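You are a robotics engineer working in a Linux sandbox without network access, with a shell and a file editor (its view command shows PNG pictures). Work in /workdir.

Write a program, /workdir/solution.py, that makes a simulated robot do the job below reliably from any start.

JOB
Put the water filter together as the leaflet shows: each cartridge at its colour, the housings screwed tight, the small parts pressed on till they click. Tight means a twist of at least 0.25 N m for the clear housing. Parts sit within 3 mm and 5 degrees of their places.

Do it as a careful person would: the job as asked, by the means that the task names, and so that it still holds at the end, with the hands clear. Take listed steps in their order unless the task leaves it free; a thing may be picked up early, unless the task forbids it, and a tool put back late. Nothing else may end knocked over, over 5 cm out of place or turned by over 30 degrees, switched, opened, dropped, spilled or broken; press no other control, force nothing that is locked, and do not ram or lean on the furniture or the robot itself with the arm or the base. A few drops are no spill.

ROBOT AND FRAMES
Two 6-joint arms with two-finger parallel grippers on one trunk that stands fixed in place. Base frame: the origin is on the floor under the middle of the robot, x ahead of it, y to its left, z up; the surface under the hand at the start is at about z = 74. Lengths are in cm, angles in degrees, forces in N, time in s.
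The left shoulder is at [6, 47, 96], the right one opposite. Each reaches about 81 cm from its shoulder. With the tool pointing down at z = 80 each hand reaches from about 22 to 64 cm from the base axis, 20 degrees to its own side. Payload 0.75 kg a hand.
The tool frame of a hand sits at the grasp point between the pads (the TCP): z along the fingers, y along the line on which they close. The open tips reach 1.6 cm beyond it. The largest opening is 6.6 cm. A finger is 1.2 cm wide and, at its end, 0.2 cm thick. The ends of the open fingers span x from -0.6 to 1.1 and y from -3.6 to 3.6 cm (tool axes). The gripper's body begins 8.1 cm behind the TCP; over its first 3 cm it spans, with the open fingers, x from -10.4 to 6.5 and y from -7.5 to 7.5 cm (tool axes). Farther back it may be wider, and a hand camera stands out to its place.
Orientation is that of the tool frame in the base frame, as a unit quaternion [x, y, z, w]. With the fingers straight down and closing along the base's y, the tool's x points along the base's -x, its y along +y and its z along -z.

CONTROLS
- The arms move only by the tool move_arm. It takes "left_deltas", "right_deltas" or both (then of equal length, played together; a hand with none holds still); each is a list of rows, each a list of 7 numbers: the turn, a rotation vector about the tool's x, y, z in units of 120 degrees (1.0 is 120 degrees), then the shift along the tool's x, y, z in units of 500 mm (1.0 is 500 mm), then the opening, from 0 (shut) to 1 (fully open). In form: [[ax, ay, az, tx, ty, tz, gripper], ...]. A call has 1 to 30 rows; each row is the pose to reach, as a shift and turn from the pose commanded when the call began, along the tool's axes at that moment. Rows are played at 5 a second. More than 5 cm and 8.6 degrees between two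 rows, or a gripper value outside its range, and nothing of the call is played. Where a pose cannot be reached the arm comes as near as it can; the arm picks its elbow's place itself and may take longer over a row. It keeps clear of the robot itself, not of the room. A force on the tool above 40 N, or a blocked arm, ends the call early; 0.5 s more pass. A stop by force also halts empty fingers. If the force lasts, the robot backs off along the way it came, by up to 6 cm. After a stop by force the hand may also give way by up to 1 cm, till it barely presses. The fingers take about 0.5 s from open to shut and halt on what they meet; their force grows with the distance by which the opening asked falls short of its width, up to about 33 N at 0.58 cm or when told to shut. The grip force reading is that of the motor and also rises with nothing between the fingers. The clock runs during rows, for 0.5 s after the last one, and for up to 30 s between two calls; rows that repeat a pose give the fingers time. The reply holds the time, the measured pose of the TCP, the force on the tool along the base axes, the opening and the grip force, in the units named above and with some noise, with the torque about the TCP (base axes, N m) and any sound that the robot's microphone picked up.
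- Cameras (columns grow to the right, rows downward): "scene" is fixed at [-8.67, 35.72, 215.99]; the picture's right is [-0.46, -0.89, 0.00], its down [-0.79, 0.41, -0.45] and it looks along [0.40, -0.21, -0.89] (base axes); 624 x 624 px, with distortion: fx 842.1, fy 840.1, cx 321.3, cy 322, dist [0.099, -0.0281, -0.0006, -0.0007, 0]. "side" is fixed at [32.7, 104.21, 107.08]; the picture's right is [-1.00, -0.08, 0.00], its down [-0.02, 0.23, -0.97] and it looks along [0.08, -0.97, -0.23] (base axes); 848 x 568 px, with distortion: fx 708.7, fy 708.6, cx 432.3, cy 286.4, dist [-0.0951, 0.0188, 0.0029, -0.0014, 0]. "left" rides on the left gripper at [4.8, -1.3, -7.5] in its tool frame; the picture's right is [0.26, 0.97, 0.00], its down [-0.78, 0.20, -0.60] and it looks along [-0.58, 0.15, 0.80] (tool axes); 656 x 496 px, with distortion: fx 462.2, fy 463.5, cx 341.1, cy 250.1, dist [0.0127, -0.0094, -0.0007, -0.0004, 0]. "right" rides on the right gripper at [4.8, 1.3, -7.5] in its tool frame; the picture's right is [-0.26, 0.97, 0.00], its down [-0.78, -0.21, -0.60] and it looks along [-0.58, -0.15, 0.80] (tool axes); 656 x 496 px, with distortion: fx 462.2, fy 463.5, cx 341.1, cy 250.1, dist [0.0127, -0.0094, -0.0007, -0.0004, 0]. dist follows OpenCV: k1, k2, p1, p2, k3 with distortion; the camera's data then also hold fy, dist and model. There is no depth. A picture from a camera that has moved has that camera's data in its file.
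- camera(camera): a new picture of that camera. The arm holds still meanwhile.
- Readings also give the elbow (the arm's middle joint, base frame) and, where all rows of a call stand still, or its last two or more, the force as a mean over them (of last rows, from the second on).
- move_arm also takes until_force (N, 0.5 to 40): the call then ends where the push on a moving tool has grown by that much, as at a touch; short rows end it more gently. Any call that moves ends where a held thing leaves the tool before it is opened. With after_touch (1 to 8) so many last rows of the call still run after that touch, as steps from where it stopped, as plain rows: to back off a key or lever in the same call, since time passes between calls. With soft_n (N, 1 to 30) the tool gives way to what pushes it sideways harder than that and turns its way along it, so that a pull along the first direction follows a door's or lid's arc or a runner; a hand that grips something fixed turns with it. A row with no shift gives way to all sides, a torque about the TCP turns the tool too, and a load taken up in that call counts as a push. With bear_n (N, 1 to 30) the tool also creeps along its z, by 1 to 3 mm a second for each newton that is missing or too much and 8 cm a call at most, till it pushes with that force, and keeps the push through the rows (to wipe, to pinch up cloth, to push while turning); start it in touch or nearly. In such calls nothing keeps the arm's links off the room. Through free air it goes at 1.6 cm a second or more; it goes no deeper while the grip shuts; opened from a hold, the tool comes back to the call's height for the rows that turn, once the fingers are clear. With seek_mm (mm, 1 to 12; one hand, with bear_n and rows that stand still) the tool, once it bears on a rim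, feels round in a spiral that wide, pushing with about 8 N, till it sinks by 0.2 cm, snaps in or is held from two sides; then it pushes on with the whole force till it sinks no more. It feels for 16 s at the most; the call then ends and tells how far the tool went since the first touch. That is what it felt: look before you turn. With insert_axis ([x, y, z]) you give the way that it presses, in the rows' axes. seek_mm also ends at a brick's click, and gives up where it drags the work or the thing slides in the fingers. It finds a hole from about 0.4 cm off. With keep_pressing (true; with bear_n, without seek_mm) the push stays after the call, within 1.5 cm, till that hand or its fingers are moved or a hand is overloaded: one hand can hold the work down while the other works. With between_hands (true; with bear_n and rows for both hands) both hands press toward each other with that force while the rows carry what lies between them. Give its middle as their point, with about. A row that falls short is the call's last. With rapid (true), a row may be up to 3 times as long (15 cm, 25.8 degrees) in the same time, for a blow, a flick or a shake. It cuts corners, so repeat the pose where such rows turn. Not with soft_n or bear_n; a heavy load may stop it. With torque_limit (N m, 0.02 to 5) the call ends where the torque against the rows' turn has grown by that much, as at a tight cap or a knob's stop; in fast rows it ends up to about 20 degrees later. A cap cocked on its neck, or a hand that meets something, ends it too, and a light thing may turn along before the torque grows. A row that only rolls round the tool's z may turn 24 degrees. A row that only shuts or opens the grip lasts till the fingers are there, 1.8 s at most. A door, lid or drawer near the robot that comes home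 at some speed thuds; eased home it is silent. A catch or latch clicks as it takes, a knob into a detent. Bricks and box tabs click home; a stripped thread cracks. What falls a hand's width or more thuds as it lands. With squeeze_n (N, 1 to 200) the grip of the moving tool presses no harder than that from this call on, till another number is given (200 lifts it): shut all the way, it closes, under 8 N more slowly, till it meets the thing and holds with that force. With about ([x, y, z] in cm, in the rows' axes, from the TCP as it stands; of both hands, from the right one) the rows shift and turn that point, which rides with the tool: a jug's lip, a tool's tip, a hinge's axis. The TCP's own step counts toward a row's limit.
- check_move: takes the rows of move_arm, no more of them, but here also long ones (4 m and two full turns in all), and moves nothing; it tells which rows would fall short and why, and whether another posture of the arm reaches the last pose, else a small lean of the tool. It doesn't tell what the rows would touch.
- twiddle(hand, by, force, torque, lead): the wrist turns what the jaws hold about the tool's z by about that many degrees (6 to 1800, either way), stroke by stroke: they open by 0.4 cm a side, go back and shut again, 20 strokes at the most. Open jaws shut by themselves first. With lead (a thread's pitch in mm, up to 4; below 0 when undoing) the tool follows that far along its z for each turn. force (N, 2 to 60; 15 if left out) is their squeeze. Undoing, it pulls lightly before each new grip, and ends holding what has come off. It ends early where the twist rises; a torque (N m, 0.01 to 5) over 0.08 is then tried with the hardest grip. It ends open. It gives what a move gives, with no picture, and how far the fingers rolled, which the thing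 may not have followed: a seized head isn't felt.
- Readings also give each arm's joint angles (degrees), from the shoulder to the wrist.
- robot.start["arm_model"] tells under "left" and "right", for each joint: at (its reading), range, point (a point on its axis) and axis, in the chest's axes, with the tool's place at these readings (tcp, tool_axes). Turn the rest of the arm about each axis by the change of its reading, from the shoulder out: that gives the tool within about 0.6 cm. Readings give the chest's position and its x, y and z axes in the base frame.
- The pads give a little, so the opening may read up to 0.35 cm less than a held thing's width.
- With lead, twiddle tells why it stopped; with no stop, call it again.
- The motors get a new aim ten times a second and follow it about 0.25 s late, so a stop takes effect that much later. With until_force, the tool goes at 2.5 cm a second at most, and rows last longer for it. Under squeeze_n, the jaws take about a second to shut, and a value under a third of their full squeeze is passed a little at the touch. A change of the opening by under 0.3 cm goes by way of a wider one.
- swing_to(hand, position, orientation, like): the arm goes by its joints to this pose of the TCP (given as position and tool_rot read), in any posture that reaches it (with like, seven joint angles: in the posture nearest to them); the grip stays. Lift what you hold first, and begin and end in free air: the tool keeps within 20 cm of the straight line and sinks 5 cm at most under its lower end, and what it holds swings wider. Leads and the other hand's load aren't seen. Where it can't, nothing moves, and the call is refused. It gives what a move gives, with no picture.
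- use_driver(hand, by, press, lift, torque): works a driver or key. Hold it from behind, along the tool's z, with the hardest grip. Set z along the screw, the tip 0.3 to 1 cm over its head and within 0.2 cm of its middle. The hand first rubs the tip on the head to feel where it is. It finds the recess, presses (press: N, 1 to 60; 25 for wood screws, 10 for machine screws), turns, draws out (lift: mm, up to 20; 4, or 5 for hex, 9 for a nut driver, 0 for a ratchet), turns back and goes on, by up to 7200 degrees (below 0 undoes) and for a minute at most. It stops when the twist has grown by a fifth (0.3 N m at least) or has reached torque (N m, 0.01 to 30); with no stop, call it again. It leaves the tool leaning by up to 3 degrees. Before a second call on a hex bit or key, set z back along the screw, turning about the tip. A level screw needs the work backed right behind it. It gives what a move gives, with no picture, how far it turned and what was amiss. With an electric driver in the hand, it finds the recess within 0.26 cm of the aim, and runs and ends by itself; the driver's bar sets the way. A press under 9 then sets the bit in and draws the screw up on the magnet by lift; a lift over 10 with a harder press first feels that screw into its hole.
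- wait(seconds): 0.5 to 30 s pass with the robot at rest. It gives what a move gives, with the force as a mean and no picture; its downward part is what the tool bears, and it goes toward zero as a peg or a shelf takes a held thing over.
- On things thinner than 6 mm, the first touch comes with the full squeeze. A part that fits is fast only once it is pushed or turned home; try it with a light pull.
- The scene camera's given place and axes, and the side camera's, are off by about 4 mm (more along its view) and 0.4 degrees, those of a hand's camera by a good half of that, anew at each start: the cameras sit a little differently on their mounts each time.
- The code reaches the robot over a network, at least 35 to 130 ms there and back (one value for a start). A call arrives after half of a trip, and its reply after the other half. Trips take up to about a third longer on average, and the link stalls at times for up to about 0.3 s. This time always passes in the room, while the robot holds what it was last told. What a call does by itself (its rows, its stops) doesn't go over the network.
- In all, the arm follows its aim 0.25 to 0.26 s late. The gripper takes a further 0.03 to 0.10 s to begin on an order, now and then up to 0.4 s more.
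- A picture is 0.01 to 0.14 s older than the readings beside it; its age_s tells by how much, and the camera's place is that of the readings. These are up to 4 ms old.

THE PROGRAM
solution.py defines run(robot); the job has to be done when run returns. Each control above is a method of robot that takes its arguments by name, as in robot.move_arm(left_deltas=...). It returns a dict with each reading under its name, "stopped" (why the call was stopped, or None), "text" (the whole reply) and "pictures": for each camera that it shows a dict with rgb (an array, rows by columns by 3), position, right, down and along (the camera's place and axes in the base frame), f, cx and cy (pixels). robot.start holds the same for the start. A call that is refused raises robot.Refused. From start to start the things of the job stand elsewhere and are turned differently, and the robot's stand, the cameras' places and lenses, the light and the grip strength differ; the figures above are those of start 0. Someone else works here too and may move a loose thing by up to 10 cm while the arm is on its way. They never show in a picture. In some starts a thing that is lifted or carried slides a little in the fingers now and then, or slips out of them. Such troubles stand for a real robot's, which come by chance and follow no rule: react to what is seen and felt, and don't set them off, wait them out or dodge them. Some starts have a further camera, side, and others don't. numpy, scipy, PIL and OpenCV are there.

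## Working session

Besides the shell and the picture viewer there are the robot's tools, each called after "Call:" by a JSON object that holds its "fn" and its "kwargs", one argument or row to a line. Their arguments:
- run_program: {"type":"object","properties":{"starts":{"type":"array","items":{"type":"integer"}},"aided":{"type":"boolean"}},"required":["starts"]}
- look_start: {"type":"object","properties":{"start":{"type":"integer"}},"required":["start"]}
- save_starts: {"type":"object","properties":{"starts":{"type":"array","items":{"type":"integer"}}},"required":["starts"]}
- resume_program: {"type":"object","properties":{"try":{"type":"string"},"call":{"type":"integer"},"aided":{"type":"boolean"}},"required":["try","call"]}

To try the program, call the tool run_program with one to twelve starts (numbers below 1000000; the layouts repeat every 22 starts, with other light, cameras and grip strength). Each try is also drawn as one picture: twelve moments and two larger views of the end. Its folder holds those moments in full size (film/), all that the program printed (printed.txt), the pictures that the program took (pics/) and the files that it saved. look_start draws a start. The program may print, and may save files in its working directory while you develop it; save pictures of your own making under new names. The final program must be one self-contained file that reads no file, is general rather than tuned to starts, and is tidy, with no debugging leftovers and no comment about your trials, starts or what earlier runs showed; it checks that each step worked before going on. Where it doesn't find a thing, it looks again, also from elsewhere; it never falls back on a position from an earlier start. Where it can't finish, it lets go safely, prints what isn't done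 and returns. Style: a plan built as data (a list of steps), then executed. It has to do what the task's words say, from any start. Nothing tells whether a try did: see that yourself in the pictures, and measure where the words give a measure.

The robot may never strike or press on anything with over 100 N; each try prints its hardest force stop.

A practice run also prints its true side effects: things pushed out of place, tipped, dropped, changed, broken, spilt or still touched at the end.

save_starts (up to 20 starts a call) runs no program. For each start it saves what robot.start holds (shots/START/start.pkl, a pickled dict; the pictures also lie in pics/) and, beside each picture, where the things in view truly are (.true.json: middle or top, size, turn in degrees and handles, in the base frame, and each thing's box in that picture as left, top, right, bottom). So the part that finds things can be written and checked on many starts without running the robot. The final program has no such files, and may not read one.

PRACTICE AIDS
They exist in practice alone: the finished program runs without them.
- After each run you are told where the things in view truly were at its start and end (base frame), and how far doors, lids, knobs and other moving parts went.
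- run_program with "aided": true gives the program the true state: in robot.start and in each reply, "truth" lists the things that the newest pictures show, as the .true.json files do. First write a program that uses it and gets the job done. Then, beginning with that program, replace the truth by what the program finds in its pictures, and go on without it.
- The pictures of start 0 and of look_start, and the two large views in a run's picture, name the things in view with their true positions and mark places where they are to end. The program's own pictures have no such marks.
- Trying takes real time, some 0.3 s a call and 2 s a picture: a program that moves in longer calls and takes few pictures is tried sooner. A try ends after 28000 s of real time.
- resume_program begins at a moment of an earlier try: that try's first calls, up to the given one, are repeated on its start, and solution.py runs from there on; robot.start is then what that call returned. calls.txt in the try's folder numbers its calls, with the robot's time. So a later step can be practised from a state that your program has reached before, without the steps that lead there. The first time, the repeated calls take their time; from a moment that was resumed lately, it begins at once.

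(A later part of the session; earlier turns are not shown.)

```bash
cd /workdir; cat src/c_view.py src/d_calib.py src/e_shape.py
```

```text
# ---------------------------------------------------------------- pictures

class View:
    """A picture, its lens and the pose of its camera."""

    def __init__(self, picture):
        self.rgb = picture["rgb"]
        self.focal = np.array([picture["f"], picture.get("fy", picture["f"])])
        self.centre = np.array([picture["cx"], picture["cy"]])
        self.dist = np.array(picture.get("dist", np.zeros(5)), float)
        self.p = np.array(picture["position"], float)
        u, _, vt = np.linalg.svd(np.array([picture["right"], picture["down"], picture["along"]]).T)
        self.R = u @ vt
        self.size = np.array(self.rgb.shape[1::-1])
        self.clear = np.ones(self.rgb.shape[:2], np.float32)  # 0 where the fingers hide the room
        self.white = np.full(3, np.percentile(self.rgb, 97))

    def project(self, points):
        c = (np.asarray(points) - self.p) @ self.R
        xy = np.clip(c[..., :2] / np.maximum(c[..., 2:], 0.05), -1.6, 1.6)
        x, y, r = xy[..., 0], xy[..., 1], (xy ** 2).sum(-1)
        k1, k2, p1, p2, _ = self.dist
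        s = 1 + k1 * r + k2 * r * r
        bent = np.stack([x * s + 2 * p1 * x * y + p2 * (r + 2 * x * x),
                         y * s + p1 * (r + 2 * y * y) + 2 * p2 * x * y], -1)
        return bent * self.focal + self.centre

    def slopes(self, pixels):
        K = np.array([[self.focal[0], 0, self.centre[0]], [0, self.focal[1], self.centre[1]], [0, 0, 1]])
        return cv2.undistortPoints(np.asarray(pixels, float).reshape(-1, 1, 2), K, self.dist).reshape(-1, 2)

    def rays(self, pixels):
        xy = self.slopes(pixels)
        d = np.c_[xy, np.ones(len(xy))] @ self.R.T
        return d / norm(d)[:, None]

    def at_height(self, pixels, z):
        d = self.rays(pixels)
        return self.p + d * ((z - self.p[2]) / d[:, 2])[:, None]

    def sample(self, image, pixels):
        """The image's values at these pixels; zero outside it."""
        flat = np.asarray(pixels, np.float32).reshape(-1, 2)
        padded = np.resize(flat, (len(flat) // 500 + 1, 500, 2))
        values = cv2.remap(image, padded, None, cv2.INTER_LINEAR)
        return values.reshape(-1, *image.shape[2:])[:len(flat)].reshape(*pixels.shape[:-1], *image.shape[2:])

    def tones(self):
        """The picture with the white of the filter's base as 1."""
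        return cv2.GaussianBlur((self.rgb / self.white).astype(np.float32), (0, 0), 0.7)

    def hues(self):
        """For each pixel the logarithms of red to green, of blue to green and of the brightness."""
        r, g, b = np.log(self.tones + 0.02).transpose(2, 0, 1)
        return np.dstack([r - g, b - g, np.maximum(np.maximum(r, g), b)])

    def grain(self):
        """For each pixel how clear an edge runs through it, as a vector at twice the angle of its normal."""
        gx, gy = (cv2.Sobel(self.tones, cv2.CV_32F, k, 1 - k, scale=1 / 8) for k in (1, 0))
        xx, xy, yy = (gx * gx).sum(2), (gx * gy).sum(2), (gy * gy).sum(2)
        return np.dstack([xx - yy, 2 * xy]) * (self.clear / (xx + yy + 0.015 ** 2))[..., None]

    def likeness(self, colour, pixels=None):
        """How much like a colour (its hues from and to) the pixels are, from 0 to 1."""
        hues = self.hues if pixels is None else self.sample(self.hues, pixels)
        beyond = np.maximum(np.maximum(colour[0] - hues, hues - colour[1]), 0) / [0.05, 0.06, 0.2]
        return np.exp(-0.5 * (beyond ** 2).sum(-1)).astype(np.float32)

    def normals(self, points, tangents):
        """Pixels of points on edges, and the directions across those edges."""
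        pixels = self.project(points)
        t = self.project(points + 0.01 * tangents) - pixels
        return pixels, t[:, ::-1] * [1, -1] / (norm(t)[:, None] + 1e-9)

    def edges(self, pixels, across, reach, image=None, masked=True):
        """How far along `across` the best edge lies from each pixel, and how clear it is (0 to 1)."""
        steps = np.arange(-reach - 1.5, reach + 1.6, 0.5)
        spots = pixels[:, None] + across[:, None] * steps[:, None]
        profile = self.sample(self.tones if image is None else image, spots)
        change = norm(profile[:, 4:] - profile[:, :-4])
        peak = (change[:, 1:-1] >= change[:, :-2]) & (change[:, 1:-1] > change[:, 2:])
        worth = peak * np.sqrt(change[:, 1:-1]) * np.exp(-0.7 * (steps[3:-3] / reach) ** 2)
        rows, best = np.arange(len(pixels)), worth.argmax(1)
        a, b, c = (change[rows, best + k] for k in range(3))
        found = steps[3:-3][best] + 0.25 * (a - c) / np.minimum(a - 2 * b + c, -1e-6) * peak[rows, best]
        seen = self.sample(self.clear if masked else np.ones_like(self.clear), spots).min(1) > 0.99
        return found, peak[rows, best] * seen * np.clip(b / 0.08 - 0.25, 0, 1)


def refine(misses, weights, x, home, spread, scale, rounds=3):
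    """Robust least squares: the misses are in pixels; x stays within about `spread` of `home`."""
    for _ in range(rounds):
        r = misses(x)
        J = np.array([(misses(x + 1e-3 * e) - r) / 1e-3 for e in np.eye(len(x))]).T
        w = weights / (1 + (r / scale) ** 2) ** 2
        information = J.T @ (J * w[:, None]) + np.diag(1 / spread ** 2)
        x = x - np.linalg.solve(information, J.T @ (w * r) + (x - home) / spread ** 2)
    return x, information


# ---------------------------------------------------------------- hand cameras and calibration

# Cuts through a finger in the tool frame: z, from x, to x, and its inner and outer face beyond half the opening.
FINGER = np.array([[1.64, -0.19, 0.79, 0.0, 0.27], [-2.0, -1.44, 1.56, 0.34, 1.73],
                   [-3.6, -2.0, 2.1, 0.45, 2.4], [-4.8, -2.4, 2.8, 0.45, 2.9], [-8.1, -2.4, 2.8, 0.45, 3.0]])


def finger_corners(opening, side):
    """Corners of one finger in the tool frame, indexed by cut, edge (-x, +x) and face (inner, outer)."""
    return np.array([[[(x, side * (opening / 2 + y), cut[0]) for y in cut[3:]] for x in cut[1:3]] for cut in FINGER])


def moved_by(pose, x):
    """A pose shifted by x[:3] and turned by x[3:], both along its parent's axes."""
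    return pose[0] + x[:3], rot_vec(x[3:6]) @ pose[1]


class HandCamera:
    """The camera on one gripper: where it is said to sit in the tool frame, and where it truly does."""

    def __init__(self, arm):
        self.arm = arm
        self.said = self.mount = self.white = None

    def snap(self):
        view = View(self.arm.robot.camera(camera=self.arm.hand)["pictures"][self.arm.hand])
        view.opening, view.q, view.as_read = self.arm.opening, self.arm.q, (view.p, view.R)
        return view

    def look(self):
        view = self.snap()
        self.read_joints(view)
        self.place(view)
        return view

    def read_joints(self, view):
        """The joint readings at the moment of the picture."""
        R = view.as_read[1] @ self.said[1].T
        q = inverse(self.arm.hand, view.as_read[0] - R @ self.said[0], R)
        if np.abs(q - view.q).max() < 3:
            view.q = q

    def place(self, view):
        """Gives the view its true pose and masks the fingers."""
        p, R = view.tool = forward(self.arm.hand, view.q + self.arm.offset)
        view.p, view.R, view.white = p + R @ self.mount[0], R @ self.mount[1], self.white
        hidden = np.zeros(view.clear.shape, np.uint8)
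        for side in (-1, 1):
            for front, back in itertools.pairwise(finger_corners(view.opening, side)):
                pixels = view.project(p + np.linspace(front, back, 5).reshape(-1, 3) @ R.T)
                cv2.fillConvexPoly(hidden, cv2.convexHull(pixels.round().astype(np.int32)), 1)
        view.clear = 1 - cv2.dilate(hidden, np.ones((7, 7), np.uint8)).astype(np.float32)

    def find_fingers(self, views):
        """Finds the mount from the outline of the open fingers, which stands still while the room changes."""
        tools = [forward(self.arm.hand, view.q) for view in views]
        self.said = (np.mean([R.T @ (v.as_read[0] - p) for v, (p, R) in zip(views, tools)], 0),
                     Rotation.from_matrix([R.T @ v.as_read[1] for v, (_, R) in zip(views, tools)]).mean().as_matrix())
        view = copy.copy(views[0])
        self.white = view.white
        image = (np.mean([v.rgb for v in views], 0) / view.white).astype(np.float32)
        points, tangents = [], []
        for side in (-1, 1):
            c = finger_corners(view.opening, side)
            for a, b, low, high in ((c[0, 0, 0], c[0, 1, 0], 0.2, 0.8), (c[0, 0, 0], c[1, 0, 0], 0.06, 0.9),
                                    (c[0, 1, 1], c[1, 1, 1], 0.08, 0.7)):
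                points += [a + (b - a) * t for t in np.linspace(low, high, 12)]
                tangents += [b - a] * 12
        points, tangents, x = np.array(points), np.array(tangents), np.zeros(6)

        def pixels_at(x):
            view.p, view.R = moved_by(self.said, x)
            return view.project(points)

        for reach in (30, 16, 8, 4, 2):
            pixels_at(x)
            pixels, across = view.normals(points, tangents)
            found, weights = view.edges(pixels, across, reach, cv2.GaussianBlur(image, (0, 0), 1) * 0.5, False)
            x, information = refine(lambda x: ((pixels_at(x) - pixels) * across).sum(1) - found, weights * 0.5,
                                    x, np.zeros(6), np.repeat([0.2, 0.25], 3), reach / 2)
        self.mount = moved_by(self.said, x)
        return information


def track_features(views):
    """Spots seen in several views: for each sighting its view, its spot and its ray's slopes."""
    sift, slopes, looks = cv2.SIFT_create(1200, contrastThreshold=0.02), [], []
    for view in views:
        grey = cv2.cvtColor(view.rgb, cv2.COLOR_RGB2GRAY)
        grey = np.clip(grey * (230 / np.percentile(grey, 98)), 0, 255).astype(np.uint8)
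        spots, look = sift.detectAndCompute(grey, cv2.erode(view.clear, np.ones((15, 15))).astype(np.uint8))
        slopes.append(view.slopes([s.pt for s in spots]) if spots else np.zeros((0, 2)))
        looks.append(np.sqrt(look / look.sum(1, keepdims=True)) if spots else np.zeros((0, 128)))
    first = np.r_[0, np.cumsum([len(s) for s in slopes])]
    links = []
    for i, j in itertools.combinations([k for k, s in enumerate(slopes) if len(s) > 20], 2):
        gap = 2 - 2 * looks[i] @ looks[j].T
        nearest = np.partition(gap, 1, axis=1)
        a = np.flatnonzero(nearest[:, 0] < 0.55 * nearest[:, 1])
        b = gap[a].argmin(1)
        if len(a) >= 20:
            agree = cv2.findEssentialMat(slopes[i][a], slopes[j][b], np.eye(3), cv2.RANSAC, 0.999, 0.002)[1]
            links += list(np.c_[first[i] + a, first[j] + b][agree.ravel() > 0])
    graph = coo_matrix((np.ones(len(links)), np.array(links).T), shape=(first[-1],) * 2)
    spot = connected_components(graph, directed=False)[1]
    seen_by = np.repeat(np.arange(len(views)), np.diff(first))
    count = np.bincount(spot)
    keep = ((count >= 3) & (count == np.bincount(np.unique(np.c_[spot, seen_by], axis=0)[:, 0])))[spot]
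    return seen_by[keep], np.unique(spot[keep], return_inverse=True)[1], np.vstack(slopes)[keep]


def sum_by(index, values):
    total = np.zeros((index.max() + 1, *values.shape[1:]))
    np.add.at(total, index, values)
    return total


def calibrate(cameras, tours):
    """Finds the joints' zero errors and the cameras' mounts with which all views agree.
    Gives the spots that were seen, in the room, and the remaining miss in pixels."""
    prior = block_diag(*[block_diag(np.diag(1 / np.array([1, 1, 1, 4, 4, 4]) ** 2.0), camera.find_fingers(tour))
                         for camera, tour in zip(cameras, tours)])
    for camera, tour in zip(cameras, tours):
        for view in tour:
            camera.read_joints(view)
            camera.place(view)
    views = [view for tour in tours for view in tour]
    seen_by, spot, slopes = track_features(views)

    def poses(x):
        found = []
        for camera, tour, y in zip(cameras, tours, x.reshape(-1, 12)):
            at, turned = moved_by(camera.mount, y[6:])
            found += [(p + R @ at, R @ turned) for p, R in (forward(camera.arm.hand, v.q + y[:6]) for v in tour)]
        return (np.array(part)[seen_by] for part in zip(*found))

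    x = np.zeros(len(prior))
    p, R = poses(x)
    d = np.einsum("nij,nj->ni", R, np.c_[slopes, np.ones(len(slopes))])
    away = np.eye(3) - d[:, :, None] * d[:, None] / (d ** 2).sum(1)[:, None, None]
    points = np.linalg.solve(sum_by(spot, away) + 1e-4 * np.eye(3), sum_by(spot, away @ p[..., None]))[..., 0]
    for round_ in range(12):
        p, R = poses(x)
        c = np.einsum("nji,nj->ni", R, points[spot] - p)
        depth = np.maximum(c[:, 2:], 5)
        r = (c[:, :2] / depth - slopes) * 460
        w = 0.3 * (c[:, 2] > 8) / np.sqrt(1 + (norm(r) / max(0.7, 30 * 0.5 ** round_)) ** 2)
        D = np.concatenate([np.eye(2) / depth[..., None], -(c[:, :2] / depth ** 2)[..., None]], 2)
        D *= 460 * w[:, None, None]
        Jp = D @ R.transpose(0, 2, 1)
        Jx = D @ np.stack([np.einsum("nji,nj->ni", R2, points[spot] - p2) - c
                           for p2, R2 in (poses(x + 1e-3 * e) for e in np.eye(len(x)))], -1) / 1e-3
        JpT, rw = Jp.transpose(0, 2, 1), (r * w[:, None])[..., None]
        own = np.linalg.inv(sum_by(spot, JpT @ Jp) + 1e-3 * np.eye(3))
        mixed, pull = sum_by(spot, JpT @ Jx), sum_by(spot, JpT @ rw)
        S = np.einsum("nab,nac->bc", Jx, Jx) - np.einsum("nab,nac->bc", mixed, own @ mixed) + prior
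        g = np.einsum("nab,nac->b", Jx, rw) - np.einsum("nab,nac->b", mixed, own @ pull) + prior @ x
        step = -np.linalg.solve(S, g)
        x, points = x + step, points - (own @ (pull + (mixed @ step)[..., None]))[..., 0]
    for camera, tour, y in zip(cameras, tours, x.reshape(-1, 12)):
        camera.arm.offset, camera.mount = y[:6], moved_by(camera.mount, y[6:])
        for view in tour:
            camera.place(view)
    return points, np.median(norm(r))


# ---------------------------------------------------------------- shapes in pictures
# A shape is a list of tubes, a row each: one end (3), the other end (3), outer radius, inner radius,
# whether its ends show as edges, and whether it hides what is behind it.

def upright(low, high, outer, inner=0.0, at=(0.0, 0.0), ends=True, opaque=True):
    return [*at, low, *at, high, outer, inner, ends, opaque]


def placed(tubes, pose):
    p, R = pose
    return np.c_[p + tubes[:, :3] @ R.T, p + tubes[:, 3:6] @ R.T, tubes[:, 6:]]


def within(frame, pose):
    """A pose given in a frame, in that frame's parent."""
    return frame[0] + frame[1] @ pose[0], frame[1] @ pose[1]


def relative(frame, pose):
    return frame[1].T @ (pose[0] - frame[0]), frame[1].T @ pose[1]


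def unit(v):
    return v / (norm(v)[..., None] + 1e-12)


def circle(axis, count):
    """Unit vectors round an axis."""
    first = unit(np.cross(axis, [0.21, 0.97, 0.11]))
    a = np.linspace(0, 2 * np.pi, count, endpoint=False)[:, None]
    return np.cos(a) * first + np.sin(a) * np.cross(axis, first)


def grid(*ranges):
    """All combinations of values about zero, for ranges given as (half their width, step)."""
    marks = [np.arange(-int(half / step + 1e-6), int(half / step + 1e-6) + 1) * step for half, step in ranges]
    return np.stack(np.meshgrid(*marks, indexing="ij"), -1).reshape(-1, len(ranges))


def hidden(points, eye, tubes, skin=0.02):
    """Which points lie behind or in a tube as seen from the eye."""
    tubes = tubes[tubes[:, 9] > 0]
    axis, length = unit(tubes[:, 3:6] - tubes[:, :3]), norm(tubes[:, 3:6] - tubes[:, :3])
    start, way = points[:, None] - tubes[:, :3], (eye - points)[:, None]
    s_along, w_along = (start * axis).sum(-1), (way * axis).sum(-1) + 1e-9
    start, way = start - s_along[..., None] * axis, way - w_along[..., None] * axis
    ends = np.array([skin - s_along, length - skin - s_along]) / w_along
    speed = (way ** 2).sum(-1) + 1e-9
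    nearest = -(start * way).sum(-1) / speed
    gap = ((start + nearest[..., None] * way) ** 2).sum(-1)
    outer, inner = (np.sqrt(np.maximum(r ** 2 - gap, 0) / speed)
                    for r in (tubes[:, 6] - skin, (tubes[:, 7] + skin) * (tubes[:, 7] > 0)))
    enter = np.maximum(np.maximum(ends.min(0), nearest - outer), 0)
    leave = np.minimum(np.minimum(ends.max(0), nearest + outer), 1)
    return ((leave > enter) & ((enter < nearest - inner) | (leave > nearest + inner))).any(1)


def visible(view, points, tubes):
    seen = ((points - view.p) @ view.R[:, 2] > 2) & (view.sample(view.clear, view.project(points)) > 0.99)
    seen[seen] = ~hidden(points[seen], view.p, tubes)
    return seen


def outline(view, tubes, others, spacing=7):
    """Points on the edges of tubes that the view can see, and the edges' directions there."""
    points, tangents = [np.zeros((0, 3))], [np.zeros((0, 3))]
    for tube in tubes:
        a, b, outer, inner = tube[:3], tube[3:6], tube[6], tube[7]
        axis, to_eye = unit(b - a), view.p - (a + b) / 2
        per_cm = view.focal[0] / norm(to_eye) / spacing
        for radius in (outer, inner)[:int(tube[8]) * (1 + (inner > 0))]:
            round_ = circle(axis, int(np.clip(6.3 * radius * per_cm, 10, 48)))
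            points += [a + radius * round_, b + radius * round_]
            tangents += [np.cross(axis, round_)] * 2
        flat = to_eye - axis * (to_eye @ axis)
        if norm(flat) > outer * 1.05:
            lean = outer / norm(flat)
            count = int(np.clip(norm(b - a) * per_cm, 1, 16))
            spine = a + (b - a) * (np.arange(count)[:, None] + 0.5) / count
            for side in (-1, 1):
                points.append(spine + outer * (lean * unit(flat) + side * np.sqrt(1 - lean ** 2)
                                               * np.cross(axis, unit(flat))))
                tangents.append(np.tile(axis, (count, 1)))
    points, tangents = np.vstack(points), np.vstack(tangents)
    seen = visible(view, points, np.vstack([tubes, others]))
    return points[seen], tangents[seen]


def skin(tubes, inset=0.0):
    """Points spread over the outside of tubes, or that far inside them."""
    points = []
    for tube in tubes:
        a, b, outer, inner = tube[:3], tube[3:6], tube[6], tube[7]
        round_ = circle(unit(b - a), int(np.clip(6 * outer, 5, 14)))
        count = int(np.ceil(norm(b - a) / 1.5))
        radius = max(outer - inset, (outer + inner) / 2)
        points += [a + (b - a) * (k + 0.5) / count + radius * round_ for k in range(count)]
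        points += [end + (outer + inner) / 2 * round_[::2] for end in (a, b)]
    return np.vstack(points)


def edge_scores(view, tubes, others, shifts, blur):
    """How well the edges of the tubes lie on edges of the picture, for each of many shifts."""
    points, tangents = outline(view, tubes, others, 2.5 * blur)
    if len(points) < 5:
        return np.zeros(len(shifts))
    across = view.normals(points, tangents)[1]
    doubled = np.c_[across[:, 0] ** 2 - across[:, 1] ** 2, 2 * across[:, 0] * across[:, 1]]
    every = len(points) // 120 + 1
    pixels = view.project(points[::every] + shifts[:, None])
    low = np.clip(pixels.min((0, 1)).astype(int) - 12, 0, view.size - 2)
    high = np.clip(pixels.max((0, 1)).astype(int) + 12, low + 2, view.size)
    grain = cv2.GaussianBlur(view.grain[low[1]:high[1], low[0]:high[0]], (0, 0), blur)
    return (view.sample(grain, pixels - low) * doubled[::every]).sum((1, 2)) / (pixels.shape[1] + 4)


def colour_scores(view, tubes, others, shifts, colour):
    """How much of the tubes has their colour in the picture, for each of many shifts; 0.5 where none shows."""
    points = skin(tubes, 0.2)
    points = points[visible(view, points, others)]
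    points = points[::len(points) // 30 + 1]
    if len(points) < 3:
        return np.full(len(shifts), 0.5)
    return view.likeness(colour, view.project(points + shifts[:, None])).mean(1)


def fit_shape(tubes, pose, views, others, spread, reaches=(5, 3, 2), frames=None):
    """Adjusts a shape's pose to the edges in the views; also tells which share of its edge points fits.
    With frames, the pose is in a frame that stood elsewhere in each view, such as a tool's."""
    x, spread = np.zeros(6), np.array(spread, float)
    frames = frames or [(np.zeros(3), np.eye(3))] * len(views)
    for reach in reaches:
        marks = []
        for view, frame in zip(views, frames):
            p, R = within(frame, moved_by(pose, x))
            points, tangents = outline(view, placed(tubes, (p, R)), others)
            if len(points):
                pixels, across = view.normals(points, tangents)
                found, weights = view.edges(pixels, across, reach)
                marks.append((view, frame, (points - p) @ R, pixels + across * found[:, None], across, weights))
        if not marks:
            return pose, 0.0

        def misses(x):
            return np.concatenate([((view.project(p + points @ R.T) - pixels) * across).sum(1)
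                                   for view, frame, points, pixels, across, _ in marks
                                   for p, R in [within(frame, moved_by(pose, x))]])

        weights = np.concatenate([mark[-1] for mark in marks])
        x, _ = refine(misses, weights * 0.3, x, np.zeros(6), spread, reach * 0.6)
    return moved_by(pose, x), float((weights * (np.abs(misses(x)) < 1.2)).sum() / (len(weights) + 12))
```

```bash
cd /workdir; cat src/f_parts.py src/g_find.py
```

```text
# ---------------------------------------------------------------- the filter
# A part's origin is the middle of its underside; the base's is the middle of its top, with x along it.

BASE_SIZE = np.array([35.0, 14.0, 3.6])
SOCKETS = [(-12.0, 2.5), (-3.5, 2.5), (5.0, 2.5)]
PATCH = (-2.4, -4.0)  # a socket's colour patch, from its middle
POSTS = {"elbow": (-15.0, -4.6), "drain cap": (0.8, -4.8), "spout": (13.5, 3.0), "knob": (13.5, -4.0)}
BASE_SHAPE = np.array(
    [upright(0, 1.37, 2.35, 2.0, at) for at in SOCKETS]
    + [upright(0.2, 1.5, 0.48, 0, at, ends=False) for at in SOCKETS]
    + [upright(0, 1.1, radius, 0, at) for at, radius in zip(POSTS.values(), (0.46, 0.39, 0.57, 0.33))])
SWAN_NECK = ([(0, 0, 3.0)] + [(3 - 3 * np.cos(a), 0, 12.1 + 3 * np.sin(a)) for a in np.linspace(0, np.pi, 7)]
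             + [(6, 0, 11)])
SHAPES = {name: np.array(tubes, float) for name, tubes in {
    "seal": [upright(0, 0.38, 2.93, 2.42)],
    "cartridge": [upright(0, 7.8, 1.95, 0.66)],
    "end cap": [upright(0, 0.85, 0.55), upright(0.85, 1.15, 1.7), upright(1.15, 2.28, 0.87)],
    "housing": [upright(0, 1.5, 2.87, 2.4), upright(1.5, 9.7, 2.78, ends=False, opaque=False),
                upright(1.5, 9.3, 2.42, opaque=False)],
    "drain cap": [upright(0, 1.98, 0.97), upright(1.98, 2.16, 0.78)],
    "elbow": [upright(0, 2.79, 1.17), upright(2.79, 3.08, 0.9), [1.1, 0, 2.19, 2.4, 0, 2.19, 0.43, 0, 1, 1]],
    "spout": [upright(0, 2.85, 1.75)] + [[*a, *b, 0.42, 0, 0, 1] for a, b in itertools.pairwise(SWAN_NECK)],
    "knob": [upright(0, 2.15, 1.46), upright(2.15, 2.47, 1.15)]}.items()}
NOTHING = np.zeros((0, 10))
RACK_HEIGHT, CLUTTER_HEIGHT = 1.6, 11.0

# Colours as ranges of View.hues.
COLOURS = {name: np.array(hues).T for name, hues in {
    "red": [(0.55, 1.4), (-0.45, 0.0), (-1.8, 0.3)],
    "orange": [(0.42, 0.8), (-0.8, -0.36), (-1.4, 0.3)],
    "yellow": [(0.1, 0.45), (-1.8, -0.7), (-1.2, 0.3)],
    "green": [(-0.9, -0.35), (-0.7, -0.2), (-1.7, 0.2)],
    "blue": [(-1.0, -0.28), (0.38, 1.1), (-1.7, 0.3)],
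    "clear": [(-0.4, -0.04), (-0.08, 0.4), (-1.5, -0.3)],
    "black": [(-0.1, 0.12), (-0.16, 0.14), (-2.8, -1.0)],
    "white": [(-0.04, 0.09), (-0.14, 0.06), (-0.7, 0.3)],
    "chrome": [(-0.1, 0.07), (-0.13, 0.12), (-2.5, 0.5)],
    "wood": [(0.15, 0.27), (-0.42, -0.24), (-0.55, 0.1)],
    "brown": [(0.15, 0.36), (-0.24, -0.1), (-2.0, -0.66)]}.items()}
WOOD = np.array([0.83, 0.685, 0.515])  # the table against the white of the base
PARTS = ([("seal", "red")] * 3 + [("cartridge", colour) for colour in ("orange", "black", "white")]
         + [("housing", "clear")] * 3 + [("end cap", "blue")] * 3
         + [("drain cap", "yellow"), ("elbow", "green"), ("knob", "black"), ("spout", "chrome")])
POINTED = ("elbow", "spout")


class Part:
    def __init__(self, kind, colour):
        self.kind, self.colour, self.shape = kind, colour, SHAPES[kind]
        self.name = f"{colour} {kind}"
        self.pose = None  # in the room while it is loose and known
        self.seat = None  # on the base once it is fitted
        self.missed_at = np.zeros((0, 3))  # where it seemed to be but was not


def resting(shape, R, at, floor):
    """The pose in which a shape with this turn rests on a floor, its middle over a spot."""
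    tubes = placed(shape, (np.zeros(3), R))
    slope = norm(unit(tubes[:, 3:6] - tubes[:, :3])[:, :2])
    lowest = (np.minimum(tubes[:, 2], tubes[:, 5]) - tubes[:, 6] * slope).min()
    return np.r_[np.asarray(at)[:2] - middle(shape, (np.zeros(3), R))[:2], floor - lowest], R


def middle(shape, pose):
    return pose[0] + pose[1][:, 2] * shape[:, 5].max() / 2


# ---------------------------------------------------------------- finding things

WORK_AREA = np.array([[20.0, -58.0], [86.0, 66.0]])


def table_spots(step, area=WORK_AREA, z=TABLE):
    half = (area[1] - area[0]) / 2
    return np.r_[area.mean(0), z] + grid((half[0], step), (half[1], step), (0, 1))


def beyond_base(base, points):
    """How far outside the base's outline the points lie."""
    return (np.abs((points - base[0]) @ base[1])[..., :2] - BASE_SIZE[:2] / 2).max(-1)


def white_of(views):
    """The colour in which these views show white, going by the table's wood."""
    spots, colours = table_spots(1.0, np.array([[24.0, -35.0], [55.0, 45.0]])), []
    for view in views:
        colours.append(view.sample(view.rgb, view.project(spots[visible(view, spots, NOTHING)])))
    colours = np.vstack(colours).astype(float) + 1
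    warmth = np.log(colours[:, 0] / colours[:, 2])
    warm = colours[warmth > np.percentile(warmth, 35)]
    return np.median(warm[warm[:, 0] > 0.75 * np.percentile(warm[:, 0], 70)], 0) / WOOD


def find_base(view):
    """The rough pose of the white base in a view from above, for either way round."""
    step, best = 0.5, (-np.inf,)
    spots = table_spots(step, np.array([[25.0, -50.0], [95.0, 50.0]]), TABLE + BASE_SIZE[2])
    white = view.likeness(COLOURS["white"], view.project(spots)).reshape(-1, int(100 / step) + 1)
    offsets = grid((22, step), (22, step))
    for yaw in range(0, 180, 3):
        beyond = (np.abs(offsets @ rot_z(yaw)[:2, :2]) - BASE_SIZE[:2] / 2).max(1)
        inside, round_ = beyond < 0, (beyond > 1.2) & (beyond < 3.5)
        kernel = (inside / inside.sum() - round_ / round_.sum()).reshape(int(44 / step) + 1, -1)
        score = cv2.filter2D(white, -1, kernel.astype(np.float32), borderType=cv2.BORDER_CONSTANT)
        best = max(best, (score.max(), yaw, score.argmax()))
    return [(spots[best[2]], rot_z(best[1] + turn)) for turn in (0, 180)]


def fit_base(shape, guesses, views, others, wide, rise=0.3):
    """The base's pose near one of the guesses that suits the views best, and how well it does."""
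    found = []
    for (p, R), turn in itertools.product(guesses, np.arange(-2, 3) * wide):
        pose, shifts = (p, rot_z(turn) @ R), grid((wide, wide / 7), (wide, wide / 7), (0, 1))
        scores = sum(edge_scores(view, placed(shape, pose), others, shifts,
                                 max(0.8, wide / 7 * view.focal[0] / norm(view.p - p) / 2)) for view in views)
        found.append((scores.max(), p + shifts[scores.argmax()], pose[1]))
    found.sort(key=lambda item: -item[0])
    return max((fit_shape(shape, item[1:], views, others, [0.3, 0.3, rise, 0.002, 0.002, 1.0], (8, 5, 3, 2))
                for item in found[:2]), key=lambda fit: fit[1])


def read_patches(base, views):
    """The cartridges' colours in the order of the sockets, from the patches printed beside them."""
    def match(colour, socket):
        spot = base[0] + base[1] @ [*np.add(socket, PATCH), 0]
        return sum(view.likeness(COLOURS[colour], view.project(spot + grid((0.3, 0.3), (0.3, 0.3), (0, 1)))).mean()
                   for view in views)

    colours = [colour for kind, colour in PARTS if kind == "cartridge"]
    return max(itertools.permutations(colours), key=lambda order: sum(map(match, order, SOCKETS)))


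def find_leaflet(points, base):
    """The plane that holds most of the spots seen behind the base: its foot, its axes and its size."""
    points = points[(points[:, 2] > base[0][2] + 1.5) & (norm(points - base[0]) < 50)]
    trios = points[np.random.default_rng(0).integers(len(points), size=(300, 3))]
    normals = unit(np.cross(trios[:, 1] - trios[:, 0], trios[:, 2] - trios[:, 0]))
    on = np.abs(np.einsum("tnk,tk->tn", points - trios[:, :1], normals)) < 0.3 * norm(normals)[:, None]
    points = points[on[on.sum(1).argmax()]]
    normal = np.linalg.svd(points - points.mean(0), full_matrices=False)[2][2]
    along = unit(np.cross(UP, normal * np.sign(normal[2])))
    R = np.c_[along, np.cross(normal * np.sign(normal[2]), along), normal * np.sign(normal[2])]
    low, high = np.percentile((points - points.mean(0)) @ R, [1, 99], axis=0)
    down = (points.mean(0)[2] - base[0][2] + BASE_SIZE[2]) / R[2, 1]
    foot = points.mean(0) + R @ [(low[0] + high[0]) / 2, -down, 0]
    return foot, R, (high[0] - low[0] + 7, high[1] + down + 3)


def stances(kind, toppled):
    """The turns in which a part can rest on the table: standing, or else toppled."""
    if not toppled:
        return [rot_z(yaw) for yaw in (range(0, 360, 15) if kind in POINTED else [0])]
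    if kind == "spout":
        return [rot_z(yaw) @ rot_y(94) @ rot_z(roll) for yaw in range(0, 360, 10) for roll in (-90, 90)]
    pitches = {"seal": (), "end cap": (34, 126)}.get(kind, (90,))
    rolls = (-100, 180, 100) if kind == "elbow" else (0,)
    turns = [rot_z(yaw) @ rot_y(pitch) @ rot_z(roll)
             for pitch in pitches for yaw in range(0, 360, 15) for roll in rolls]
    return turns + [R @ rot_y(180) for R in stances(kind, False) if kind not in ("seal", "cartridge")]


def part_scores(part, pose, views, others, shifts, step):
    """How well the part explains the views for each of many shifts that lie `step` apart."""
    tubes, total = placed(part.shape, pose), 0
    for view in views:
        blur = np.clip(0.45 * step * view.focal[0] / norm(view.p - pose[0]), 0.8, 6)
        edges = edge_scores(view, tubes, others, shifts, blur) * max(1, blur / 2) ** 0.7
        total += (np.maximum(edges, 0) + 0.1) * colour_scores(view, tubes, others, shifts, COLOURS[part.colour])
    return total / len(views)


def best_near(part, guesses, views, others, wide, rise=0.0):
    """The best score of the part within `wide` of one of the guesses, and its pose there."""
    step = max(wide / 6, 0.12)
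    shifts, found = grid((wide, step), (wide, step), (rise, step)), []
    for p, R in guesses:
        scores = part_scores(part, (p, R), views, others, shifts, step)
        found.append((scores.max(), (p + shifts[scores.argmax()], R)))
    return max(found, key=lambda item: item[0])


def shown(part, pose, view, others):
    """The share of the part that this view would show."""
    return visible(view, skin(placed(part.shape, pose)), others).mean()


def without_known(view, known):
    """The view with these points, and all large things, painted over as bare table."""
    size = int(9 * view.focal[0] / (view.p[2] - TABLE + 10))
    mask = cv2.morphologyEx((view.likeness(COLOURS["wood"]) < 0.4).astype(np.uint8), cv2.MORPH_OPEN,
                            cv2.getStructuringElement(cv2.MORPH_ELLIPSE, (size, size)))
    for pixel in view.project(known).round().astype(int):
        cv2.circle(mask, pixel.tolist(), size // 20, 1, -1)
    mask, view = cv2.dilate(mask, np.ones((3, 3)))[..., None] > 0, copy.copy(view)
    view.hues, view.grain = np.where(mask, COLOURS["wood"].mean(0), view.hues).astype(np.float32), view.grain * ~mask
    return view


def sightings(part, view, spots, turns):
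    """Poses over the spots, which lie level, in which the part may rest, going by one view; with their scores."""
    mark = resting(part.shape, turns[0], (0, 0), 0)
    mark = mark[0] + mark[1] @ [part.shape[0, 7] + 0.25, 0, part.shape[0, 5] * 0.9]
    like = view.likeness(COLOURS[part.colour]) * view.clear
    spots = spots[view.sample(cv2.dilate(like, np.ones((5, 5))), view.project(spots + mark)) > 0.5]
    tiles, found = np.unique(spots[:, :2] // 14, axis=0, return_inverse=True)[1], []
    for tile in np.unique(tiles):
        here = spots[tiles == tile]
        centre = here.mean(0)
        poses = [resting(part.shape, R, centre, centre[2]) for R in turns]
        scores = np.array([part_scores(part, pose, [view], NOTHING, here - centre, 0.35) for pose in poses])
        best, turn = scores.max(0), scores.argmax(0)
        while best.max() > 0.15:
            k = best.argmax()
            found.append((best[k], (poses[turn[k]][0] + here[k] - centre, turns[turn[k]])))
            best[norm(here - here[k]) < 3] = 0
    return found
```

```bash
cd /workdir; cat src/h_room.py src/i_plan.py
```

```text
# ---------------------------------------------------------------- the room

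def shell(tubes, step=0.8):
    """Points all over the outside of tubes."""
    points = [np.zeros((0, 3))]
    for tube in tubes:
        a, b, outer = tube[:3], tube[3:6], tube[6]
        ring = outer * circle(unit(b - a), int(4 + 6.3 * outer / step))
        points += [centre + ring for centre in np.linspace(a, b, 2 + int(norm(b - a) / step))]
        points += [end + ring[::2] / 2 for end in (a, b) if not tube[7]]
    return np.vstack(points)


def patches(spots, least):
    """Those of the spots that lie together with at least so many others."""
    tree = cKDTree(spots)
    patch = connected_components(tree.sparse_distance_matrix(tree, 0.7, output_type="coo_matrix"))[1]
    return spots[np.bincount(patch)[patch] >= least]


def arm_tubes(arm):
    """Tubes that cover an arm in a picture."""
    p, R, points, _ = chain(arm.hand, arm.q + arm.offset)
    gripper = [((0, 0, -23), (0, 0, 0), 4), ((0, -8, -9.5), (0, 8, -9.5), 3.5), ((7, 0, -10), (-12, 0, -12), 3)]
    links = [(points[0] - 20 * UP, points[0], 8), (points[0], points[2], 5), (points[2], points[3], 5)]
    links += [(p + R @ a, p + R @ b, radius) for a, b, radius in gripper]
    return np.array([[*a, *b, radius, 0, 0, 1] for a, b, radius in links])


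class Room:
    """What is known of the table: the base, the parts on and round it, and the things that must stay put."""

    def __init__(self, base, leaflet):
        self.base, self.leaflet, self.floor = base, leaflet, base[0][2] - BASE_SIZE[2]
        self.parts = [Part(*kind) for kind in PARTS]
        foot, R, (width, length) = leaflet
        self.fixed = foot + (grid((width / 2, 1.2), (length / 2, 1.2), (0, 1)) + [0, length / 2, 0]) @ R.T

    def loose(self):
        return [part for part in self.parts if part.pose is not None]

    def filter_shape(self):
        """The base with the parts fitted so far, in its own frame."""
        return np.vstack([BASE_SHAPE] + [placed(part.shape, part.seat) for part in self.parts if part.seat])

    def loose_tubes(self, without=()):
        return np.vstack([NOTHING] + [placed(part.shape, part.pose) for part in self.loose() if part not in without])

    def tubes(self, without=()):
        return np.vstack([placed(self.filter_shape(), self.base), self.loose_tubes(without)])

    def points(self, without=()):
        """Points on everything that stands on the table."""
        box = grid(*[(half, half / round(half / 0.9)) for half in BASE_SIZE / 2])
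        box = box[(np.abs(box[:, :2]) > BASE_SIZE[:2] / 2 - 0.1).any(1) | (box[:, 2] > BASE_SIZE[2] / 2 - 0.1)]
        return np.vstack([self.fixed, self.base[0] + (box - UP * BASE_SIZE[2] / 2) @ self.base[1].T,
                          shell(self.tubes(without))])

    def open_table(self, step, margin):
        """Spots of the table, less those under the base or the leaflet or within `margin` of them."""
        spots, (foot, R, (width, _)) = table_spots(step, z=self.floor), self.leaflet
        local = (spots - foot) @ R
        covered = (np.abs(local[:, 0]) < width / 2 + margin) & (local[:, 2] < margin)
        return spots[~covered & (beyond_base(self.base, spots) > margin)]

    def search(self, part, view, witnesses, others, toppled=False):
        """The most likely resting pose of a part and its score: sought in one view, judged also by the others."""
        table = self.open_table(0.35, 0.5)
        floors = [table + UP * RACK_HEIGHT * (part.kind == "seal" and not toppled)]
        if toppled:
            floors.append(self.base[0] + grid(*[(half, 0.35) for half in BASE_SIZE[:2] / 2], (0, 1)) @ self.base[1].T)
        taken = np.vstack([shell(self.loose_tubes([part])), shell(placed(self.filter_shape(), self.base)),
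                           part.missed_at])
        turns, found = stances(part.kind, False) + (stances(part.kind, True) if toppled else []), []
        others = np.vstack([others, self.tubes([part])])
        if part.colour == "chrome":
            view = without_known(view, shell(others))
        for spots in floors:
            spots = spots[np.min([norm((spots - shoulder(hand))[:, :2]) for hand in HANDS], 0) < 81]
            found += sightings(part, view, spots[cKDTree(taken[:, :2]).query(spots[:, :2])[0] > 0.7], turns)
        judged = [(0.0, None)]
        for score, pose in sorted(found, key=lambda item: -item[0])[:8]:
            if score < 0.6 * judged[0][0] or self.overlaps(part, pose) or shown(part, pose, view, others) < 0.2:
                continue
            seen = [v for v in witnesses if shown(part, pose, v, others) > 0.45]
            if len(seen) > 1:
                seen = sorted(seen, key=lambda v: norm(v.p - pose[0]))[:5]
                yaws = {"elbow": range(0, 360, 20), "spout": (-15, 0, 15)}.get(part.kind, [0])
                second, better = best_near(part, [(pose[0], rot_z(yaw) @ pose[1]) for yaw in yaws], seen, others, 1.0)
                score, pose = (score + second) / 2, better if second > 0.3 else pose
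            judged = sorted(judged + [(score * (1 if len(seen) > 1 else 0.8), pose)], key=lambda item: -item[0])
        return judged[0]

    def overlaps(self, part, pose):
        """Whether the part would share its place with another one."""
        own = placed(part.shape, pose)
        return any(norm((middle(part.shape, pose) - middle(other.shape, other.pose))[:2])
                   < 0.8 * (own[:, 6].max() + other.shape[:, 6].max()) for other in self.loose() if other is not part)

    def map_clutter(self, view, arms, witnesses):
        """Marks what else stands on the table, from a view from above in which tubes cover the arms:
        brown things are low, and other spots where no view shows wood are taken to be tall."""
        spots, solid = self.open_table(0.6, 1.0), self.tubes()
        solid[:, 6:] = solid[:, 6:] * [1, 0, 0, 0] + [0.6, 0, 0, 1]
        solid[:, 2] -= 0.5
        spots = spots[visible(view, spots, np.vstack([solid, arms]))]
        pixels = view.project(spots + 0.7 * UP)
        wood = sum(v.sample(cv2.erode(v.likeness(COLOURS["wood"]) * v.clear, np.ones((3, 3))), v.project(spots)) > 0.5
                   for v in witnesses)
        low = spots[view.likeness(COLOURS["brown"], pixels) > 0.5]
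        tall = spots[(view.sample(view.hues, pixels)[:, 0] < 0.07) & (wood < 2)]
        low, tall = patches(low, 40), patches(tall, 4)
        columns = np.unique(tall[:, :2].round(), axis=0) @ np.eye(2, 3) + UP * self.floor
        self.fixed = np.vstack([self.fixed, shell(self.rack_ribs()), low + 0.95 * UP]
                               + [columns + UP * z for z in np.linspace(0.5, CLUTTER_HEIGHT, 8)])

    def rack_ribs(self):
        """The ribs on which the seals lie; they run across the row of seals."""
        seals = np.array([part.pose[0] for part in self.loose() if part.kind == "seal"])
        if len(seals) < 2:
            return NOTHING
        along = np.linalg.svd((seals - seals.mean(0)) * [1, 1, 0])[2][0]
        return np.array([[*middle_ - 3.8 * np.cross(UP, along), *middle_ + 3.8 * np.cross(UP, along), 0.25, 0, 0, 1]
                         for seal in seals for middle_ in seal - 0.25 * UP + np.outer([-1.5, 1.5], along)])


# ---------------------------------------------------------------- keeping clear

def box_gap(*beyond):
    """The distance from a box, given how far points lie beyond each pair of its faces."""
    return np.sqrt(sum(np.maximum(d, 0) ** 2 for d in beyond)) + np.minimum(functools.reduce(np.maximum, beyond), 0)


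def tube_gap(points, tubes):
    axis, length = unit(tubes[:, 3:6] - tubes[:, :3]), norm(tubes[:, 3:6] - tubes[:, :3])
    along = points @ axis.T - (tubes[:, :3] * axis).sum(1)
    apart = (points ** 2).sum(1)[:, None] - 2 * points @ tubes[:, :3].T + (tubes[:, :3] ** 2).sum(1)
    radial = np.sqrt(np.maximum(apart - along ** 2, 0))
    return box_gap(radial - tubes[:, 6], np.abs(along - length / 2) - length / 2).min(initial=9)


def finger_gap(points, opening):
    """The least distance of points in the tool frame from the fingers."""
    x, y, z = points[(np.abs(points - [0, 0, -3]) < [6, 9.5, 8]).all(1)].T
    low, high, inner, outer = (np.interp(-z, -FINGER[:, 0], FINGER[:, k]) for k in range(1, 5))
    side = np.abs(y) - opening / 2
    return box_gap(np.maximum(low - x, x - high), np.maximum(inner - side, side - outer),
                   np.maximum(z - FINGER[0, 0], FINGER[-1, 0] - z)).min(initial=9)


def body_gap(points, hand):
    """The least distance of points in the tool frame from the rail, the bracket, the wrist and the camera."""
    x, y, z = points[(np.abs(points - [-2, 0, -15]) < [13, 11, 12]).all(1)].T
    y = y if hand == "right" else -y
    return min(gap.min(initial=9) for gap in (
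        box_gap(np.abs(x) - np.interp(np.abs(y), [3, 7.5], [3.3, 2.2]), np.abs(y) - 7.5, np.abs(z + 9.6) - 1.5),
        box_gap(np.abs(x + 7) - 4, np.abs(y) - 2.2, np.abs(z + 11.75) - 2.25),
        box_gap(np.hypot(x, y) - 3.5, np.abs(z + 16.5) - 7),
        np.sqrt((x - 5.4) ** 2 + (y - 1.45) ** 2 + np.maximum(z + 8.3, 0) ** 2 + np.minimum(z + 11, 0) ** 2) - 1.4))


BODY_CORNERS = np.array([(x, side * y, z) for side in (-1, 1) for x, y, z in (
    (6.6, 2.0, -7.4), (6.8, 2.0, -11), (2.2, 7.5, -8.1), (-2.2, 7.5, -8.1), (-11, 2.2, -9.5), (-11, 2.2, -14))])


def heights(p, R, opening):
    """The lowest point of the fingers and of the gripper's body, for a pose or for a stack of poses."""
    fingers = np.array([finger_corners(opening, side) for side in (-1, 1)]).reshape(-1, 3)
    return [p[..., 2] + (R[..., 2, :] @ corners.T).min(-1) for corners in (fingers, BODY_CORNERS)]


def forearm(hand, q):
    points = chain(hand, q)[2]
    return np.array([[*points[2], *points[3], 3.5, 0, 0, 1]])


def clearance(arm, q, points, floor, opening, load):
    """How far the arm, with the tubes that it carries, is from the points and the table in this posture."""
    p, R = forward(arm.hand, q + arm.offset)
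    local, carried = (points - p) @ R, placed(load, (p, R))
    near = local[norm(local) < 19]
    slope = norm(unit(carried[:, 3:6] - carried[:, :3])[:, :2])
    lowest = (np.minimum(carried[:, 2], carried[:, 5]) - carried[:, 6] * slope).min(initial=200)
    return min(finger_gap(near, opening), body_gap(local, arm.hand), tube_gap(near, load),
               tube_gap(points[points[:, 2] > floor + 8], forearm(arm.hand, q + arm.offset)),
               min(lowest, *heights(p, R, opening)) - floor)


def raised(arm, q, level):
    """A posture with the tool turned the same way but at this height at least, drawn in as far as need be."""
    p, R = forward(arm.hand, q + arm.offset)
    inward = unit((shoulder(arm.hand) - p) * [1, 1, 0])
    poses = ((p + max(level - p[2], 0) * UP + back * inward, R) for back in range(24))
    return next((found for found in itertools.starmap(arm.solve, poses) if found is not None), q)


def route(arm, goal, points, floor, load):
    """Joint readings that lead to the goal, as low as the things on the table allow."""
    def gaps(path):
        return np.array([clearance(arm, q, points, floor, arm.opening, load) for q in path])

    ends, best = np.minimum(gaps([arm.q, goal]), 3), (np.inf,)
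    for level in (0, 85, 90, 95, 101, 107, 113):
        stops = [arm.q, raised(arm, arm.q, level), raised(arm, goal, level), goal]
        legs = [(a, b) for a, b in itertools.pairwise(stops) if np.abs(b - a).max() > 0.05] or [(arm.q, goal)]
        fine = [q for a, b in legs for q in arm.arc(a, b, 2.0, 7.0)]
        steps = np.arange(1, len(fine) + 1)
        wanted = np.minimum(np.minimum(ends[0] + 0.4 * steps, ends[1] + 0.4 * steps[::-1]) - 0.5, 2.8)
        best = min(best, (max((wanted - gaps(fine)).max(), 0), level, legs), key=lambda item: item[0])
        if best[0] == 0:
            break
    if best[0] > 1.6:
        raise Trouble("there is no clear way")
    return [q for a, b in best[2] for q in arm.arc(a, b) + [b]][:-1]


# ---------------------------------------------------------------- choosing grasps

# Ways to hold each part: the height on it, its width there, the spot of the pads (x, z), and a cost.
GRIPS = {"seal": [(0.19, 5.86, 0.6, 1.4, 0)],
         "cartridge": [(6.0, 3.9, 0.3, 0.6, 0)],
         "end cap": [(1.7, 1.74, 0.42, 1.25, 0), (1.0, 3.4, 0.3, 1.0, 4)],
         "housing": [(8.0, 5.56, 0.3, 0.6, 0)],
         "drain cap": [(1.3, 1.94, 0.3, 1.0, 0), (1.7, 1.94, 0.42, 1.3, 1)],
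         "elbow": [(1.8, 2.34, 0.3, 0.9, 0), (2.3, 2.34, 0.42, 1.25, 1)],
         "spout": [(1.9, 3.5, 0.3, 0.9, 0), (9.0, 0.84, 0.3, 0.6, 2)],
         "knob": [(1.5, 2.92, 0.3, 0.9, 0)]}
TILTS = (0, 10, 18, 26, 34, 41, 48, 55, 61, 90, 125, -50)
SPINS = np.arange(0, 360, 10)
TO_PICK, TO_LEAVE = 2.4, 1.2  # how much wider than the part the fingers open
REGRASP = 5.0  # the cost of setting a part down and taking it anew


class Hold:
    """One way to hold a kind of part: the tool's poses in the part's frame, one for each spin round its axis."""

    def __init__(self, kind, grip, tilt):
        self.height, self.width, x, z, cost = grip
        self.pad, self.tilt = np.array([x, 0, z]), tilt
        self.R = np.array([tool_rot(spin, tilt) for spin in SPINS])
        self.p = self.height * UP - self.R @ self.pad
        own = shell(SHAPES[kind], 0.3)
        wider = own[(norm(own[:, :2]) > self.width / 2 + 0.15)]
        self.cost = np.full(len(SPINS), cost + min(((tilt - 28) / 24) ** 2, 3.0))
        for k, (p, R) in enumerate(zip(self.p, self.R)):
            fingers = min(finger_gap((wider - p) @ R + [0, 0, back], opening)
                          for back, opening in ((0, self.width), (2, self.opening(TO_LEAVE)), (4, FULL_OPENING)))
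            body = body_gap((own - p) @ R, "right")
            self.cost[k] += cramp(min(5 * fingers, body)) / 2

    def opening(self, more):
        return min(self.width + more, FULL_OPENING)


@functools.cache
def holds(kind):
    return [Hold(kind, grip, tilt) for grip in GRIPS[kind] for tilt in TILTS]


def cramp(gap):
    return 6 * max(1 - gap / 2.5, 0) ** 2 if gap > 0.25 else np.inf


def stand_costs(arm, hold, p, R, points, floor, rise, more, enough=None):
    """The cost of each of several tool poses at which a part is taken or left. The tool goes `rise` straight up
    with the part, and back along its fingers without it. Only the `enough` easiest poses that work are judged."""
    opening = hold.opening(more)
    moves = [(p, opening), (p - 4 * R[:, :, 2], opening), (p + rise * UP, hold.width)]
    q = np.array([inverse(arm.hand, at, R) - arm.offset for at, _ in moves])
    tips, body = heights(p, R, opening)
    cost = np.where((tips > floor - 0.2) & (body > floor + 0.5), strain(q).max(0), np.inf)
    worked = 0
    for k in np.argsort(cost)[:np.isfinite(cost).sum()]:
        if worked == enough:
            cost[k] = np.inf
            continue
        above = points[points[:, 2] > min(tips[k], body[k] - 2.5) - 0.03]
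        gap = min(body[k] - floor, tube_gap(above[above[:, 2] > floor + 8], forearm(arm.hand, q[0, k] + arm.offset)))
        for at, width in moves:
            if gap > 0.25:
                local = (above - at[k]) @ R[k]
                gap = min(gap, 2.5 * finger_gap(local[above[:, 2] > tips[k] - 0.03], width), body_gap(local, arm.hand))
        cost[k] += cramp(gap)
        worked += gap > 1.8
    return cost


def nearby(points, pose):
    return points[norm((points - pose[0])[:, :2]) < 32]


def all_stands(arms, kind, pose, points, floor, rise, more):
    """The costs of taking or leaving a part in this pose, by arm, hold and spin."""
    points, enough = nearby(points, pose), None if kind in POINTED else 2
    costs = np.full((len(arms), len(holds(kind)), len(SPINS)), np.inf)
    for (i, arm), (j, hold) in itertools.product(enumerate(arms), enumerate(holds(kind))):
        if np.isfinite(hold.cost).any():
            costs[i, j] = stand_costs(arm, hold, pose[0] + hold.p @ pose[1].T, pose[1] @ hold.R,
                                      points, floor, rise, more, enough)
    return costs
```

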